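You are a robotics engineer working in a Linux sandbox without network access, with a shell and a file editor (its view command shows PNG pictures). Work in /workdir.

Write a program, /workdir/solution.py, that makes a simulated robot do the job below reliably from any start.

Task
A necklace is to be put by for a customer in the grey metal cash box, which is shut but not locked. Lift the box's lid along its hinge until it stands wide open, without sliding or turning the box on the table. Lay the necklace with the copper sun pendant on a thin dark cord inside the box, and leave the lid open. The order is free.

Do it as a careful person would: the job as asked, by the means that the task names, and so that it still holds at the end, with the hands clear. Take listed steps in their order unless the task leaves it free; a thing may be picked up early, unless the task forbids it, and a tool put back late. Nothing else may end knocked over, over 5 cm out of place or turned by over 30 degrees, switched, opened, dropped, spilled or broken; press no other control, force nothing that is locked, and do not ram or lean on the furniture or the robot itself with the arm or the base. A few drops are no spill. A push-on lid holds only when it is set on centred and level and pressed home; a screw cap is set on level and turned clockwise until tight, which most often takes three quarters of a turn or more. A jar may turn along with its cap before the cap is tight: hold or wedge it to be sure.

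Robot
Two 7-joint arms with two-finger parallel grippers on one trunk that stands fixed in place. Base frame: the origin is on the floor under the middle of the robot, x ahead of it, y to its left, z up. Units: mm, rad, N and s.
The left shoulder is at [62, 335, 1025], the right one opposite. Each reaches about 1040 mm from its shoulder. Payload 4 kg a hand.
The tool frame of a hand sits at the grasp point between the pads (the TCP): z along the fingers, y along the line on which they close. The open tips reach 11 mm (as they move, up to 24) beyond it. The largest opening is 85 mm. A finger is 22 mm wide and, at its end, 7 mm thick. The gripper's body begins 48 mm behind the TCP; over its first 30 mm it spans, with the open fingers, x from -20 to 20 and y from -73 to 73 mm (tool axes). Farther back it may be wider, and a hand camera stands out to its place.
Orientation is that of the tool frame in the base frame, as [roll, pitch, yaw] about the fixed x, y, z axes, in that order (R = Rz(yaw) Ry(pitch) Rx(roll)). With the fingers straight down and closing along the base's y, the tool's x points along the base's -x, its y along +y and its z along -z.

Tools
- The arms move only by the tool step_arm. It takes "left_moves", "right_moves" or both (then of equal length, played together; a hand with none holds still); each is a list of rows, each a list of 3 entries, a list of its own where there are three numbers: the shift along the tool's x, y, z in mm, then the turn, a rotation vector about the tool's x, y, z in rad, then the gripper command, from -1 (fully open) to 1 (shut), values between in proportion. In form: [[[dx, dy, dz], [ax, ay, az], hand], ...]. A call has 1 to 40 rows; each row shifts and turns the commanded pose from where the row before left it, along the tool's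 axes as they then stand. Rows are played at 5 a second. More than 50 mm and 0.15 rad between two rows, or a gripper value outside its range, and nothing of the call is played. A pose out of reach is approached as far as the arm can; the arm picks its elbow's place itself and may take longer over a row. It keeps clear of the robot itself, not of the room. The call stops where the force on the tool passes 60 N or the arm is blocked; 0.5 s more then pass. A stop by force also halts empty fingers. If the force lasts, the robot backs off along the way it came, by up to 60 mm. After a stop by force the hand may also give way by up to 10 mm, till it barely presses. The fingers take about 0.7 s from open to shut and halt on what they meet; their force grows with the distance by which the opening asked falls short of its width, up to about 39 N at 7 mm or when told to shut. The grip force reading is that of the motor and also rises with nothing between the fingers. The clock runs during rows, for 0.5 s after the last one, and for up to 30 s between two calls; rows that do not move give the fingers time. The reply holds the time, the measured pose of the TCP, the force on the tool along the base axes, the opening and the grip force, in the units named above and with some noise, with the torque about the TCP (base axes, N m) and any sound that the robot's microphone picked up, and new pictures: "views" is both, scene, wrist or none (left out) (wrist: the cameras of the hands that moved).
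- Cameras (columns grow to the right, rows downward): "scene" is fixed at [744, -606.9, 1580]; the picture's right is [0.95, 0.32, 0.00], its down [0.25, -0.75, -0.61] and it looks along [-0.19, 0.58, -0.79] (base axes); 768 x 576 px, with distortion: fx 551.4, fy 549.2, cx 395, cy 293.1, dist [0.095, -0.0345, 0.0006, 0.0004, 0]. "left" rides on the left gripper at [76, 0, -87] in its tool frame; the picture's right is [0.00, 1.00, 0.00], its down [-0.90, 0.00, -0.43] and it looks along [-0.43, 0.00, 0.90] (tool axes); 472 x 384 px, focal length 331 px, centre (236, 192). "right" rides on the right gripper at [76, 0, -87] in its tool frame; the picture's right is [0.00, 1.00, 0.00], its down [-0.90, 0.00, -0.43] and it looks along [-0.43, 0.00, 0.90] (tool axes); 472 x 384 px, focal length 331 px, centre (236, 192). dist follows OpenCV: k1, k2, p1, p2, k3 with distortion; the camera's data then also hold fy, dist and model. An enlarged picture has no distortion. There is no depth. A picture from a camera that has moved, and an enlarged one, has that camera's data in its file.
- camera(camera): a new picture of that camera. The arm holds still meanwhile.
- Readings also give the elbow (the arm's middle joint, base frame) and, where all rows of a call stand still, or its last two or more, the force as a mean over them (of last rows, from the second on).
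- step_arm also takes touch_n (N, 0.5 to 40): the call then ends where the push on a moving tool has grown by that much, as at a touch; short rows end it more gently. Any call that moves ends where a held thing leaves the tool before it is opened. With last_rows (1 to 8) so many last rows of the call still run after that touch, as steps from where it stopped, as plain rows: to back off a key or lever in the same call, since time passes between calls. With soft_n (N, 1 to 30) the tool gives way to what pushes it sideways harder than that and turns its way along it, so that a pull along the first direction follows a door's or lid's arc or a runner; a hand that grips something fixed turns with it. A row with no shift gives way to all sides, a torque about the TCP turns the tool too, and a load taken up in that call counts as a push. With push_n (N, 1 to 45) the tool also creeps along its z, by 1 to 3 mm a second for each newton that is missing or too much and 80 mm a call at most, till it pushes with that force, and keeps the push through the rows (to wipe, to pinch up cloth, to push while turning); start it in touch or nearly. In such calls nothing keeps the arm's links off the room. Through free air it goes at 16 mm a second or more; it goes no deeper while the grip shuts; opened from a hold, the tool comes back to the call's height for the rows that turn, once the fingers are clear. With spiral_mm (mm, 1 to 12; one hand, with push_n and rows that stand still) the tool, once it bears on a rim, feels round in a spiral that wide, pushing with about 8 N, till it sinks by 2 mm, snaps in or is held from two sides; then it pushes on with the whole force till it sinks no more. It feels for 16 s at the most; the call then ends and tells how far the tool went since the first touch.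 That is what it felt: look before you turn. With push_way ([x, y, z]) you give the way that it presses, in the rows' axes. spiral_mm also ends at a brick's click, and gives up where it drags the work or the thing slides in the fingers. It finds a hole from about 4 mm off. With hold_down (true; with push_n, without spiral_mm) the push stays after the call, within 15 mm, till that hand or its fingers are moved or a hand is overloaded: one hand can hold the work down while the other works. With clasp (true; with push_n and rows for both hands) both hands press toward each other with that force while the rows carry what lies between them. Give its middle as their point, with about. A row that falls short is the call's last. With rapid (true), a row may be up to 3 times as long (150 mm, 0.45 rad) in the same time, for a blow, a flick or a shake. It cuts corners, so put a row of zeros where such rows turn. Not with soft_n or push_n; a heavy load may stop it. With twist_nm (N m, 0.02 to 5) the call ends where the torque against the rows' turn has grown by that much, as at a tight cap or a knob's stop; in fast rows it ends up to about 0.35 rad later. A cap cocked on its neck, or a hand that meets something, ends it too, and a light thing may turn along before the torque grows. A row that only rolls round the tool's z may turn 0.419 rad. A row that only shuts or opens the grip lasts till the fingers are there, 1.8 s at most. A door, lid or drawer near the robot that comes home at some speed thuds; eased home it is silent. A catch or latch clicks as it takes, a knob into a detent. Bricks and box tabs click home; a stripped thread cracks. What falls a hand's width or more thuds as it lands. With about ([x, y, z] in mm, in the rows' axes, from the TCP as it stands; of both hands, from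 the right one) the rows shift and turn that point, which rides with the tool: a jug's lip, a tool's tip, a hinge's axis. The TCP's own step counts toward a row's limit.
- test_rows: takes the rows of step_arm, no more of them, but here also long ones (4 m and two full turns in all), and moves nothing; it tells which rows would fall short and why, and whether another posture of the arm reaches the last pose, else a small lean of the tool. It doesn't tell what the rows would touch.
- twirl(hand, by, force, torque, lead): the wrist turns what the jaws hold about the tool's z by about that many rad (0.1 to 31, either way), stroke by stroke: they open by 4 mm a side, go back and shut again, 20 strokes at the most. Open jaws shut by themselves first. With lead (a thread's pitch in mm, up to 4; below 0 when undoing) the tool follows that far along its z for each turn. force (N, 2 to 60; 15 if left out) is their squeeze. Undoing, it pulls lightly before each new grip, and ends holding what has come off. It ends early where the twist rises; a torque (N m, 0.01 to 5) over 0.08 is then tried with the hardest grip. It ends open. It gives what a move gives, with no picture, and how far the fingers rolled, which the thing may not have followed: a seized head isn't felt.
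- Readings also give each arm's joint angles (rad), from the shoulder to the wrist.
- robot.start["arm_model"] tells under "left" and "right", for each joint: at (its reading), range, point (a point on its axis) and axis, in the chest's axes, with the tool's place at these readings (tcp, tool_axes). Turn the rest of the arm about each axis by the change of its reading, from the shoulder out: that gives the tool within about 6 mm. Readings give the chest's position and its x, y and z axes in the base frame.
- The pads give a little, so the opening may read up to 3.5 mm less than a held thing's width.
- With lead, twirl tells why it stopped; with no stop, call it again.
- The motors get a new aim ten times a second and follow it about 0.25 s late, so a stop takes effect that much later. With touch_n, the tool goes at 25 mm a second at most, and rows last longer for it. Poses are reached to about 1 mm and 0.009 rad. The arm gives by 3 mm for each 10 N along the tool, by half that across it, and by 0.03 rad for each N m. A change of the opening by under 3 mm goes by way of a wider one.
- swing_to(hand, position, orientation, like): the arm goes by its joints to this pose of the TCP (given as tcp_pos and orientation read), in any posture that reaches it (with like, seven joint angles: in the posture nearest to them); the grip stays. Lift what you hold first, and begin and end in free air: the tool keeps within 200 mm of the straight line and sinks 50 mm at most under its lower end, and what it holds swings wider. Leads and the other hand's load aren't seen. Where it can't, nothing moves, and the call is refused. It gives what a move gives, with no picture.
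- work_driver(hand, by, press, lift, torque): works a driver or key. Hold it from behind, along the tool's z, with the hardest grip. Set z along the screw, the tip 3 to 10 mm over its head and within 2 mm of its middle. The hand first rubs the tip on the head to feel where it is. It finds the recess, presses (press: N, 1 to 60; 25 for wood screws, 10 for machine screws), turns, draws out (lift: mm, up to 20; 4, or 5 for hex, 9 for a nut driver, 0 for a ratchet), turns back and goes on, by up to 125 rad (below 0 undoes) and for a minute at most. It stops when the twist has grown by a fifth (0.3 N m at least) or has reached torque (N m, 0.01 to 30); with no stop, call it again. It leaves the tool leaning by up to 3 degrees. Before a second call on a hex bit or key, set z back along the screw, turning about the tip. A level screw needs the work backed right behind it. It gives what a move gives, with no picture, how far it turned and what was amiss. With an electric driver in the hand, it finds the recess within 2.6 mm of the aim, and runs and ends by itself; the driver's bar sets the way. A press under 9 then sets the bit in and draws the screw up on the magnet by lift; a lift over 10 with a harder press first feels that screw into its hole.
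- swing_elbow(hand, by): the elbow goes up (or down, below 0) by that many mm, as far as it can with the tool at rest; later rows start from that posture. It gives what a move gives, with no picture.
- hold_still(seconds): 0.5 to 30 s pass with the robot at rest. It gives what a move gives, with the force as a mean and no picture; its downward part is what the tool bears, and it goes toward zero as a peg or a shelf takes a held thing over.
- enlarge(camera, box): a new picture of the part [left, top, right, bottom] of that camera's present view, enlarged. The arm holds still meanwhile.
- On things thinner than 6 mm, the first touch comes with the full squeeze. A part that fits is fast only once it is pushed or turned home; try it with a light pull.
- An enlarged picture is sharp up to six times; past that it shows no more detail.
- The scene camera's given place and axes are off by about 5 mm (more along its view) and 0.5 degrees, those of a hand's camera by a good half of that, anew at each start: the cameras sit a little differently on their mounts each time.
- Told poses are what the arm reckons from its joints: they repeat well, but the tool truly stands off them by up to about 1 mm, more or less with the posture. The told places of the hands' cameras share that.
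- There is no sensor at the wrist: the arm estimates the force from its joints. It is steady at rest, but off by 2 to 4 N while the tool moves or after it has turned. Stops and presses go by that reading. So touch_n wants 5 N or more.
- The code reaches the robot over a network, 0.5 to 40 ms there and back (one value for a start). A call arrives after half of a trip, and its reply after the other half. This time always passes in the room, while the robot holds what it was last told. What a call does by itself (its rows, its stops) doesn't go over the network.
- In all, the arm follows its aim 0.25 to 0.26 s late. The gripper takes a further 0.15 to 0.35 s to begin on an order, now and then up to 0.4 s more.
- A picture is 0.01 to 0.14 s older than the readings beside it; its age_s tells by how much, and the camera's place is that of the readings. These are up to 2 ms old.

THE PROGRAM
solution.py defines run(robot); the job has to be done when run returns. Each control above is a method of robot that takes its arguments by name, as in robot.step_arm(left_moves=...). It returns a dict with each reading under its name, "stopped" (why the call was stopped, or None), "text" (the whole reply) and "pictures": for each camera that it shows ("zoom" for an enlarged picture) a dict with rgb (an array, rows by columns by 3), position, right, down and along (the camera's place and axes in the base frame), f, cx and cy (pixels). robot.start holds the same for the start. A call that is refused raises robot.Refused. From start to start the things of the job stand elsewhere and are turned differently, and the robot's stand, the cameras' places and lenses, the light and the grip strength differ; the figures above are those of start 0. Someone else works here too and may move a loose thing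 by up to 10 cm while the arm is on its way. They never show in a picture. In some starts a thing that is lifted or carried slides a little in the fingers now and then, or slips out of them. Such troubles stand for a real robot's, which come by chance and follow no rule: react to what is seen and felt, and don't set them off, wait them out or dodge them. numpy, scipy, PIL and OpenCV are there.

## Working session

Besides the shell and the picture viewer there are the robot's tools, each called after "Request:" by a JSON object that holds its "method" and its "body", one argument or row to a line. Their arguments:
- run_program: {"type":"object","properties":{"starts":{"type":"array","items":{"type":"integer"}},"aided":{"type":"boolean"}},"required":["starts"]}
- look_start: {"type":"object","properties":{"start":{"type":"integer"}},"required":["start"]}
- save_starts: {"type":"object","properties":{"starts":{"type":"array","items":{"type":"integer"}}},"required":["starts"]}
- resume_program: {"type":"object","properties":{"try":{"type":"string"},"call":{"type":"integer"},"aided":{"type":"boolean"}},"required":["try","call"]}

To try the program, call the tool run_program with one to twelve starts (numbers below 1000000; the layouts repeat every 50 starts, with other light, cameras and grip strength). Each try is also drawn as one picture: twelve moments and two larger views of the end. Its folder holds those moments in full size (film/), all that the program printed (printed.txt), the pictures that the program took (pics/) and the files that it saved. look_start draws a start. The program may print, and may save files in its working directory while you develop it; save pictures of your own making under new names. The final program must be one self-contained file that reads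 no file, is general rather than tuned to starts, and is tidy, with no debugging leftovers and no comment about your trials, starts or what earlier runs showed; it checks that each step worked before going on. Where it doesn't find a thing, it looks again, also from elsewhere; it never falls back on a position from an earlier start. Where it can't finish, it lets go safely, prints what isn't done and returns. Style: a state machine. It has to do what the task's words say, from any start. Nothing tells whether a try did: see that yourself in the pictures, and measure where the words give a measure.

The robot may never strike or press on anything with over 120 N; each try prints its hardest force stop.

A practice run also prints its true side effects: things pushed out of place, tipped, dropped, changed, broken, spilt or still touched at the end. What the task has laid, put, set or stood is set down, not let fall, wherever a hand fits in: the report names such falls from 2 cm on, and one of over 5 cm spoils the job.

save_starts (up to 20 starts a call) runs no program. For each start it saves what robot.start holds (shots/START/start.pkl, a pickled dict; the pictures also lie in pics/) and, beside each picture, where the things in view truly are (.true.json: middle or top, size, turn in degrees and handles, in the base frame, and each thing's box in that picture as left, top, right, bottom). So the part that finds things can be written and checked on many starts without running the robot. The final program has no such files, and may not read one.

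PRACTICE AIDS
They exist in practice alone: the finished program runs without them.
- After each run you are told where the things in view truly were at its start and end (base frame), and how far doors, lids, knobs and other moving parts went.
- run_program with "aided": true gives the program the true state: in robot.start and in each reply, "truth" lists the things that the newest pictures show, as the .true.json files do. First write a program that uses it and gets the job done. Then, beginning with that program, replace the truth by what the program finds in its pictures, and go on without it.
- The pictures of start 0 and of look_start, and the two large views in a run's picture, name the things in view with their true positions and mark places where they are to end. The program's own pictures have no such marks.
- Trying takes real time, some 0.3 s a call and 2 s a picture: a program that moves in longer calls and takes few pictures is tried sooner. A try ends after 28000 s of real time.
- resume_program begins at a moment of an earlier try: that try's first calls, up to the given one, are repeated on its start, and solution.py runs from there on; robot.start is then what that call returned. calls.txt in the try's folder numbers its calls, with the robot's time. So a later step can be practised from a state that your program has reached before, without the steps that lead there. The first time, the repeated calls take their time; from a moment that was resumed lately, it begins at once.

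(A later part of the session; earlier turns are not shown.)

Request:
{"method": "resume_program", "body": {
  "try": "081_start640048",
  "call": 72,
  "aided": true
}}

```text
start 640048: the program ran to its end; ended at 140 s after 20 calls; force stops 0; side effects: none; picture: runs/098_start640048/film.png
truly, at the start (base frame, mm): lid of the cash box middle [675.0, -254.0, 828.0], turned to -0.0 degrees (shut 0.0, open 100.0); copper sun necklace middle [741.0, 334.0, 753.0], turned -90.0 degrees; cash box middle [679.0, -254.0, 777.0], turned 94.0 degrees; cash box key middle [745.0, -242.0, 785.0], turned to 90.0 degrees (shut 0.0, open 90.0); turquoise shell pendant middle [630.0, 132.0, 757.0], turned -90.0 degrees; malachite sun pendant middle [635.0, 78.0, 758.0], turned -90.0 degrees; dolphin charm middle [636.0, 153.0, 756.0], turned -90.0 degrees; green stone pendant middle [631.0, 185.0, 759.0], turned -90.0 degrees; lapis sun pendant middle [635.0, 23.0, 758.0], turned -90.0 degrees; shell charm middle [652.0, 148.0, 756.0], turned -90.0 degrees; linen liner middle [652.0, 48.0, 754.0], turned -90.0 degrees; linen liner middle [652.0, 150.0, 753.0], turned -90.0 degrees; seahorse charm middle [659.0, 158.0, 758.0], turned -90.0 degrees; copper sun charm middle [666.0, 136.0, 758.0], turned -90.0 degrees; fish bead middle [676.0, 112.0, 757.0], turned -90.0 degrees; garnet sun pendant middle [675.0, 50.0, 758.0], turned -90.0 degrees
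truly, at the end (base frame, mm): lid of the cash box middle [560.0, -262.0, 878.0], turned to 100.0 degrees (shut 0.0, open 100.0); copper sun necklace middle [660.0, -266.0, 757.0], turned -18.0 degrees; open cash box top [671.0, -255.0, 753.0], turned 94.0 degrees; cash box middle [675.0, -255.0, 777.0], turned 94.0 degrees; cash box key middle [742.0, -243.0, 785.0], turned to 90.0 degrees (shut 0.0, open 90.0); turquoise wrapped pendant middle [872.0, -322.0, 754.0], turned -90.0 degrees; jewellery brush middle [890.0, -240.0, 767.0], turned -90.0 degrees; garnet wrapped pendant middle [876.0, -441.0, 754.0], turned -90.0 degrees; wire heart earring middle [684.0, 368.0, 753.0], turned -90.0 degrees; wide plain copper ring middle [727.0, 251.0, 765.0], turned -90.0 degrees; jasper copper ring middle [740.0, 276.0, 757.0], turned -90.0 degrees; rose quartz wrapped pendant middle [870.0, -470.0, 754.0], turned -90.0 degrees; oval hoop earring middle [741.0, 359.0, 752.0], turned -90.0 degrees; oval hoop earring middle [738.0, 378.0, 752.0], turned -90.0 degrees; lapis sun pendant middle [635.0, 23.0, 758.0], turned -90.0 degrees; beaded ring earring middle [634.0, 378.0, 752.0], turned -90.0 degrees
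truly, parts that move: lid of the cash box turns from 0 (shut) to 100 (open) degrees: -0 at the start, -0 to 100 on the way, 100 at the end; cash box key turns from 0 (shut) to 90 (open) degrees: 90 at the start, 90 to 90 on the way, 90 at the end
on pad True [752.0, 802.0]
on pad True [752.0, 808.0]
on pad False [752.0, 762.0]
```

```bash
cd /workdir; cat src/*.py > solution.py; python3 dev/lint.py; awk 'length>120' solution.py; wc -l src/*.py; cp solution.py /tmp/solution_099.py
```

```text
arity solve 254
1447 lines
   51 src/a_base.py
  162 src/b_view.py
  224 src/c_arm.py
   63 src/d_box.py
  167 src/e_seebox.py
  189 src/f_necklace.py
  250 src/g_plan.py
  340 src/h_job.py
 1446 total
```

```bash
cd /workdir; cat src/h_job.py
```

```text
# ---------------------------------------------------------------- the job

OVER_THE_LID = TABLE + 340.0
MOST_VISITS = 12
MOST_SETBACKS = 6
MOST_SEATINGS = 3


def squeezes_cord(arm):
    return 1.0 < arm.opening < 6.0


def first_of(ways, trouble):
    if not ways:
        raise Failed(trouble)
    return ways[0]


class Job:
    """The state machine. Each state is a method that returns the next state, or None at the end.

    The right hand opens the box and lays the necklace; the left hand picks it up and passes it on.
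    """

    def __init__(self, robot):
        self.robot = robot
        self.left, self.right = Arm(robot, 'left'), Arm(robot, 'right')
        self.box = self.box_view = self.necklace = self.way = None
        self.lid, self.crowded = 0.0, 0.0
        self.holding = self.carried = self.laid = False
        self.visits = Counter()

    def run(self):
        state = self.find_box
        while state and self.visits[state] < MOST_VISITS:
            self.visits[state] += 1
            try:
                state = state()
            except (Failed, self.robot.Refused) as trouble:
                print(f'{state.__name__}: {trouble}')
                state = self.recover
        if not self.lid_open():
            print('Not done: the lid was not seen standing wide open.')
        if not self.laid:
            print('Not done: the necklace was not seen lying in the box.')

    # helpers

    def lid_open(self):
        return self.lid > 92 * DEG

    def scene(self):
        picture = self.robot.camera(camera='scene')['pictures']['scene']
        return View(picture, hands=[gripper_parts(*arm.pose, arm.opening) for arm in (self.left, self.right)])

    def look(self, arm):
        return arm.look([self.left if arm is self.right else self.right])

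    @staticmethod
    def hover(arm, spot, offset):
        """Bring the open hand's camera to that offset from a spot of the table."""
        arm.width = OPEN
        arm.travel(arm.viewing_pose(np.append(spot[:2], TABLE), offset), OVER_THE_LID)

    @staticmethod
    def search_spots(arm):
        """Spots that cover the table within an arm's reach, beginning straight ahead of it."""
        inward = -np.sign(arm.chain.shoulder[1]) * LEFT
        return [arm.chain.shoulder + ahead * AHEAD + aside * inward
                for ahead, aside in ((660, 0), (620, 280), (620, -250), (850, 0))]

    def bears_lid(self, load):
        """Whether the lid stands ajar on the right finger, by its weight and by where its lip shows."""
        weight = load @ self.box.axes @ unit([1, 0, -1.7])
        return weight / 3 + lip_contrast(self.look(self.right), self.box, AJAR) / 0.12 > 1

    def spot_necklace(self, view, middle, reach):
        """The necklace in the left camera's present view, borne out by an enlarged picture; or None."""
        for guess in necklace_guesses(view, middle, reach)[:3]:
            point = guess.at(PINCH_AT)[0]
            for necklace in necklace_guesses(self.left.enlarged(view, point, 100), point, 150)[:1]:
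                if necklace.score > 2.12:
                    return necklace
        return None

    def release(self, opening):
        """Let the lowered cord slide down a slot between the right pads. One that stays on a pad is twisted off."""
        arm, lowered = self.right, self.right.aim
        self.holding, arm.trail = False, []
        for twist in (0, 20, 32, 0, 32):
            if twist:
                arm.move([pose for pose in shedding_poses(lowered, twist) if arm.can_follow([pose])])
            else:
                for width in (SHUT, 3.5, 7.0, opening):
                    arm.grip(width)
            if not cord_on_pad(self.look(arm), arm.pose, arm.opening):
                return
        print('release: the cord still seems to lie on a pad')

    # states

    def find_box(self):
        """See where the box and its lid stand, and go on with whatever is still to do."""
        guess = self.box or box_guesses([self.look(self.right), self.scene()], Box.WALL + Box.LID - 1)[0]
        self.hover(self.left, self.search_spots(self.left)[0], 420 * UP)
        for spot in [guess.middle] + self.search_spots(self.right):
            for height in (460, 420) if self.box else (420, 450):
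                self.hover(self.right, spot, height * UP)
                view = self.look(self.right)
                box, lid, share = see_box(view, self.box)
                if share > (0.6 if lid else 0.7) and np.linalg.norm((box.middle - spot)[:2]) < 60:
                    if self.box and box.offset(self.box) > 10:
                        print(f'find_box: the box stands {box.offset(self.box):.0f} mm from where it was')
                    self.box, self.box_view, self.lid = box.levelled(), view, lid
                    if not self.lid_open():
                        return self.approach_lid
                    return self.check_inside if self.carried else self.find_necklace
                if share < 0.45:
                    break
                spot = box.middle
        raise Failed('the cash box was not found')

    def approach_lid(self):
        """Bring the hand before the handle or the lip, and see from there that the box still stands in place."""
        arm = self.right
        ways = reachable(arm, [*handle_ways(self.box, self.lid), *lip_ways(self.box, self.lid)])
        tried = self.visits[self.approach_lid] - 1
        for way in (ways[tried:] + ways[:tried])[:5]:
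            arm.width = way.opening
            arm.travel(way.poses[0], OVER_THE_LID if self.lid else TABLE + 250, way.posture)
            view = self.look(arm)
            box = fit_box([view, self.box_view], self.box, self.lid)
            if way.name == 'lip' and not self.lid:
                in_place = edge_share(view, box, self.lid) > 0.3 and brass_evidence(view, box) > 0.1
            else:
                in_place = edge_share(view, box, self.lid) > 0.4
            if not in_place or box.offset(self.box) > 6:
                raise Failed('the box is not where it was')
            way.poses = box.levelled().carried(way.poses, self.box)
            if arm.can_follow(way.poses):
                self.box, self.way = box.levelled(), way
                return self.lift_handle if way.name == 'handle' else self.lift_lip
        raise Failed('no way to lift the lid is in reach')

    def lift_handle(self):
        """The grip is light, and loose once a pad bears the handle, so that it cannot drag the box."""
        arm, poses = self.right, self.way.poses
        arm.move(poses[1:2], step=15, touch_n=10)
        if not self.lid:
            arm.grip(4.0, rows=4, pressing=True)
            if not 5.5 < arm.opening < 12:
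                raise Failed('the handle is not between the fingers')
            arm.move(poses[2:12], step=12, pressing=True)
        arm.grip(13.0, pressing=True)
        arm.move(poses[2 if self.lid else 12:], step=12)
        arm.trail = []
        return self.find_box

    def lift_lip(self):
        """One finger bears the lid until it is past upright. A finger that misses the lip goes in a little deeper."""
        arm = self.right
        for deeper in (0, 2, 4):
            poses = [(position - deeper * self.box.axes[:, 0], tool) for position, tool in self.way.poses]
            arm.move(poses[1:2] * 4, step=15, touch_n=10)
            unloaded = arm.force
            arm.move(poses[2:7] + poses[7:8] * 4, step=4, pressing=True)
            if self.lid or self.bears_lid(arm.force - unloaded):
                arm.move(poses[8:], step=12)
                arm.trail = []
                return self.find_box
            print('lift_lip: the lid has not come up with the finger')
            arm.move([arm.shifted(16 * self.box.axes[:, 0])], step=8)
            arm.trail = [(poses[0], arm.width)]
        raise Failed('the finger does not catch the lip')

    def find_necklace(self):
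        """Look for the necklace from above, spot by spot."""
        for spot in self.search_spots(self.left):
            self.hover(self.left, spot, (420 - 25 * (self.visits[self.find_necklace] - 1)) * UP)
            view = self.look(self.left)
            self.necklace = self.spot_necklace(view, spot, 330)
            if self.necklace:
                caution = (1, 2, 1.5)[self.visits[self.pinch_cord] % 3]
                self.crowded = caution * crowding(view, *self.necklace.at(PINCH_AT))
                return self.approach_cord
        raise Failed('the necklace was not found')

    def approach_cord(self):
        """Bring both hands near the cord, and see from there that it still lies in place."""
        pinch, take = picking_ways(self.left, self.right, self.box, self.necklace, self.crowded)
        self.left.travel(pinch.poses[0], TABLE + 200, pinch.posture)
        self.right.width = take.opening
        self.right.travel(take.poses[0], OVER_THE_LID, take.posture)
        point = self.necklace.at(PINCH_AT)[0]
        found = first_of(necklace_guesses(self.look(self.left), point, 200), 'the necklace is gone')
        if max(np.linalg.norm(found.sun - self.necklace.sun), np.linalg.norm(found.at(PINCH_AT)[0] - point)) > 15:
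            raise Failed('the necklace is not where it was')
        self.necklace = found
        return self.pinch_cord

    def pinch_cord(self):
        """Feel for the table, shut the pads' corners on the cord and raise it."""
        pinch, self.way = picking_ways(self.left, self.right, self.box, self.necklace, self.crowded)
        arm, poses = self.left, pinch.poses
        arm.width = pinch.opening
        arm.move(poses[1:2], step=25)
        arm.move(poses[2:3], step=10)
        for _ in range(3):
            arm.attempt(poses[3:4], step=3, touch_n=5)
            if (arm.pose[0] + arm.pose[1] @ PAD_CORNER)[2] < TABLE + 1.5:
                break
            arm.grip(9.0)
        arm.attempt([arm.shifted(-2.5 * UP)], pressing=True)
        arm.grip(SHUT, pressing=True)
        for part in (poses[4:5], poses[5:]):
            arm.move(part, step=8, turn=0.1)
            if not squeezes_cord(arm):
                raise Failed('the cord is not between the fingers')
        return self.take_over

    def take_over(self):
        """The left hand lets go only once the right camera shows the cord behind the right pads."""
        giver, taker = self.left, self.right
        taker.move(self.way.poses[1:], step=22)
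        taker.grip(SHUT, rows=4)
        for _ in range(2):
            if squeezes_cord(taker):
                taker.grip(10.0)
                taker.move([taker.shifted(6 * taker.aim[1][:, 2])])
                taker.grip(SHUT)
        if not cord_in_hand(self.look(taker), taker.pose):
            raise Failed('the right hand has not got the cord')
        giver.grip(20.0)
        self.holding, giver.trail, taker.trail = True, [], []
        back = -giver.aim[1][:, 2]
        giver.move([giver.shifted(40 * UP + 30 * back), giver.shifted(120 * UP + 60 * back + 180 * LEFT)])
        giver.trail = []
        toward_sun = taker.shifted(-50 * taker.aim[1][:, 0])
        taker.move([taker.raised(toward_sun, TABLE + height) for height in (130, 210)], step=15)
        taker.trail = []
        return self.carry

    def carry(self):
        """Bring the necklace over the box, and see that the box stands open below it."""
        self.carried = True
        self.right.move(carrying_poses(self.right, self.box), step=30, turn=0.1)
        self.right.trail = []
        box, lid, share = see_box(self.look(self.right), self.box)
        if share < 0.5 or not lid:
            raise Failed('the open box is not under the hand')
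        self.lid = lid
        if box.offset(self.box) > 8:
            self.box = box.levelled()
            return self.carry
        return self.see_it_hang

    def see_it_hang(self):
        """The left camera finds how the pendant hangs, from three sides."""
        arm, watcher = self.right, self.left
        hold, tail = arm.pose[0] + arm.pose[1] @ CRADLE, unit(arm.pose[1][:, 0] * [1, 1, 0])
        target, views = hold - 90 * tail - 60 * UP, []
        toward = unit((watcher.chain.shoulder - target) * [1, 1, 0])
        watcher.width, shift = OPEN, (-10, 0, 12)[self.visits[self.see_it_hang] % 3]
        for bearing, height in ((-50, 110), (-30, 170), (-8, 110)):
            offset = 240 * rotation(UP * (bearing + shift) * DEG) @ toward + height * UP
            watcher.travel(watcher.viewing_pose(target, offset), OVER_THE_LID)
            views.append(watcher.enlarged(watcher.look(), target, 110))
        sun = hanging_sun(views, hold, tail)
        if sun is None:
            raise Failed('the necklace does not hang from the hand')
        self.hover(watcher, self.search_spots(watcher)[0], 420 * UP)
        lid = Box.WIDE_OPEN if self.lid_open() else self.lid
        ways = laying_ways(arm, self.box, lid, (sun - hold) @ hanging_axes(arm.pose[1]))
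        self.way = first_of(reachable(arm, ways, arm.posture), 'no way into the box is in reach')
        return self.lay_down

    def lay_down(self):
        """Lower the necklace to the box's floor, let go and draw the hand out."""
        arm, above, inside = self.right, self.way.poses[:-4], self.way.poses[-4:]
        arm.move(above, step=20, turn=0.1)
        arm.move(inside, step=8)
        self.release(self.way.opening)
        arm.move([arm.shifted(60 * UP), above[-1], above[-2]], step=25)
        arm.trail = []
        return self.find_box

    def check_inside(self):
        """Look into the box from two sides."""
        views = []
        for side in (-1, 1):
            self.hover(self.right, self.box.middle, 380 * UP + side * 55 * self.box.axes[:, 0])
            views.append(self.look(self.right))
        self.necklace, self.laid = necklace_in_box(views, self.box)
        if not self.necklace:
            print('check_inside: the necklace is not in the box')
            return self.find_necklace
        return None if self.laid or self.visits[self.seat_necklace] >= MOST_SEATINGS else self.seat_necklace

    def seat_necklace(self):
        """Draw in a necklace that does not lie wholly on the floor."""
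        arm = self.right
        ways = seating_ways(arm, self.box, self.necklace)
        way = first_of(reachable(arm, ways), 'the cord in the box is out of reach')
        arm.width = way.opening
        arm.travel(way.poses[0], OVER_THE_LID, way.posture)
        arm.move(way.poses[1:2], step=25)
        arm.move(way.poses[2:3], step=8)
        arm.grip(SHUT)
        arm.move(way.poses[3:6], step=6, turn=0.06)
        arm.grip(way.opening)
        arm.move(way.poses[6:], step=25)
        arm.trail = []
        return self.find_box

    def recover(self):
        """Undo what the hands had begun, then try again or give up."""
        self.right.retrace()
        self.left.retrace()
        worn_out = self.visits[self.recover] > MOST_SETBACKS
        if self.holding:
            return self.carry if self.visits[self.carry] % 3 and not worn_out else self.put_aside
        return None if worn_out else self.find_box

    def put_aside(self):
        """Set a necklace that cannot be laid in the box down on the table."""
        arm = self.right
        ways = putting_aside_ways(arm, self.box, self.look(arm))
        way = first_of(reachable(arm, ways, arm.posture), 'there is no room to put the necklace down')
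        arm.move(way.poses[:2], step=20, turn=0.1)
        arm.move(way.poses[2:], step=8)
        self.release(way.opening)
        arm.move(way.poses[1::-1], step=25)
        arm.trail = []
        return self.recover


def run(robot):
    Job(robot).run()
```

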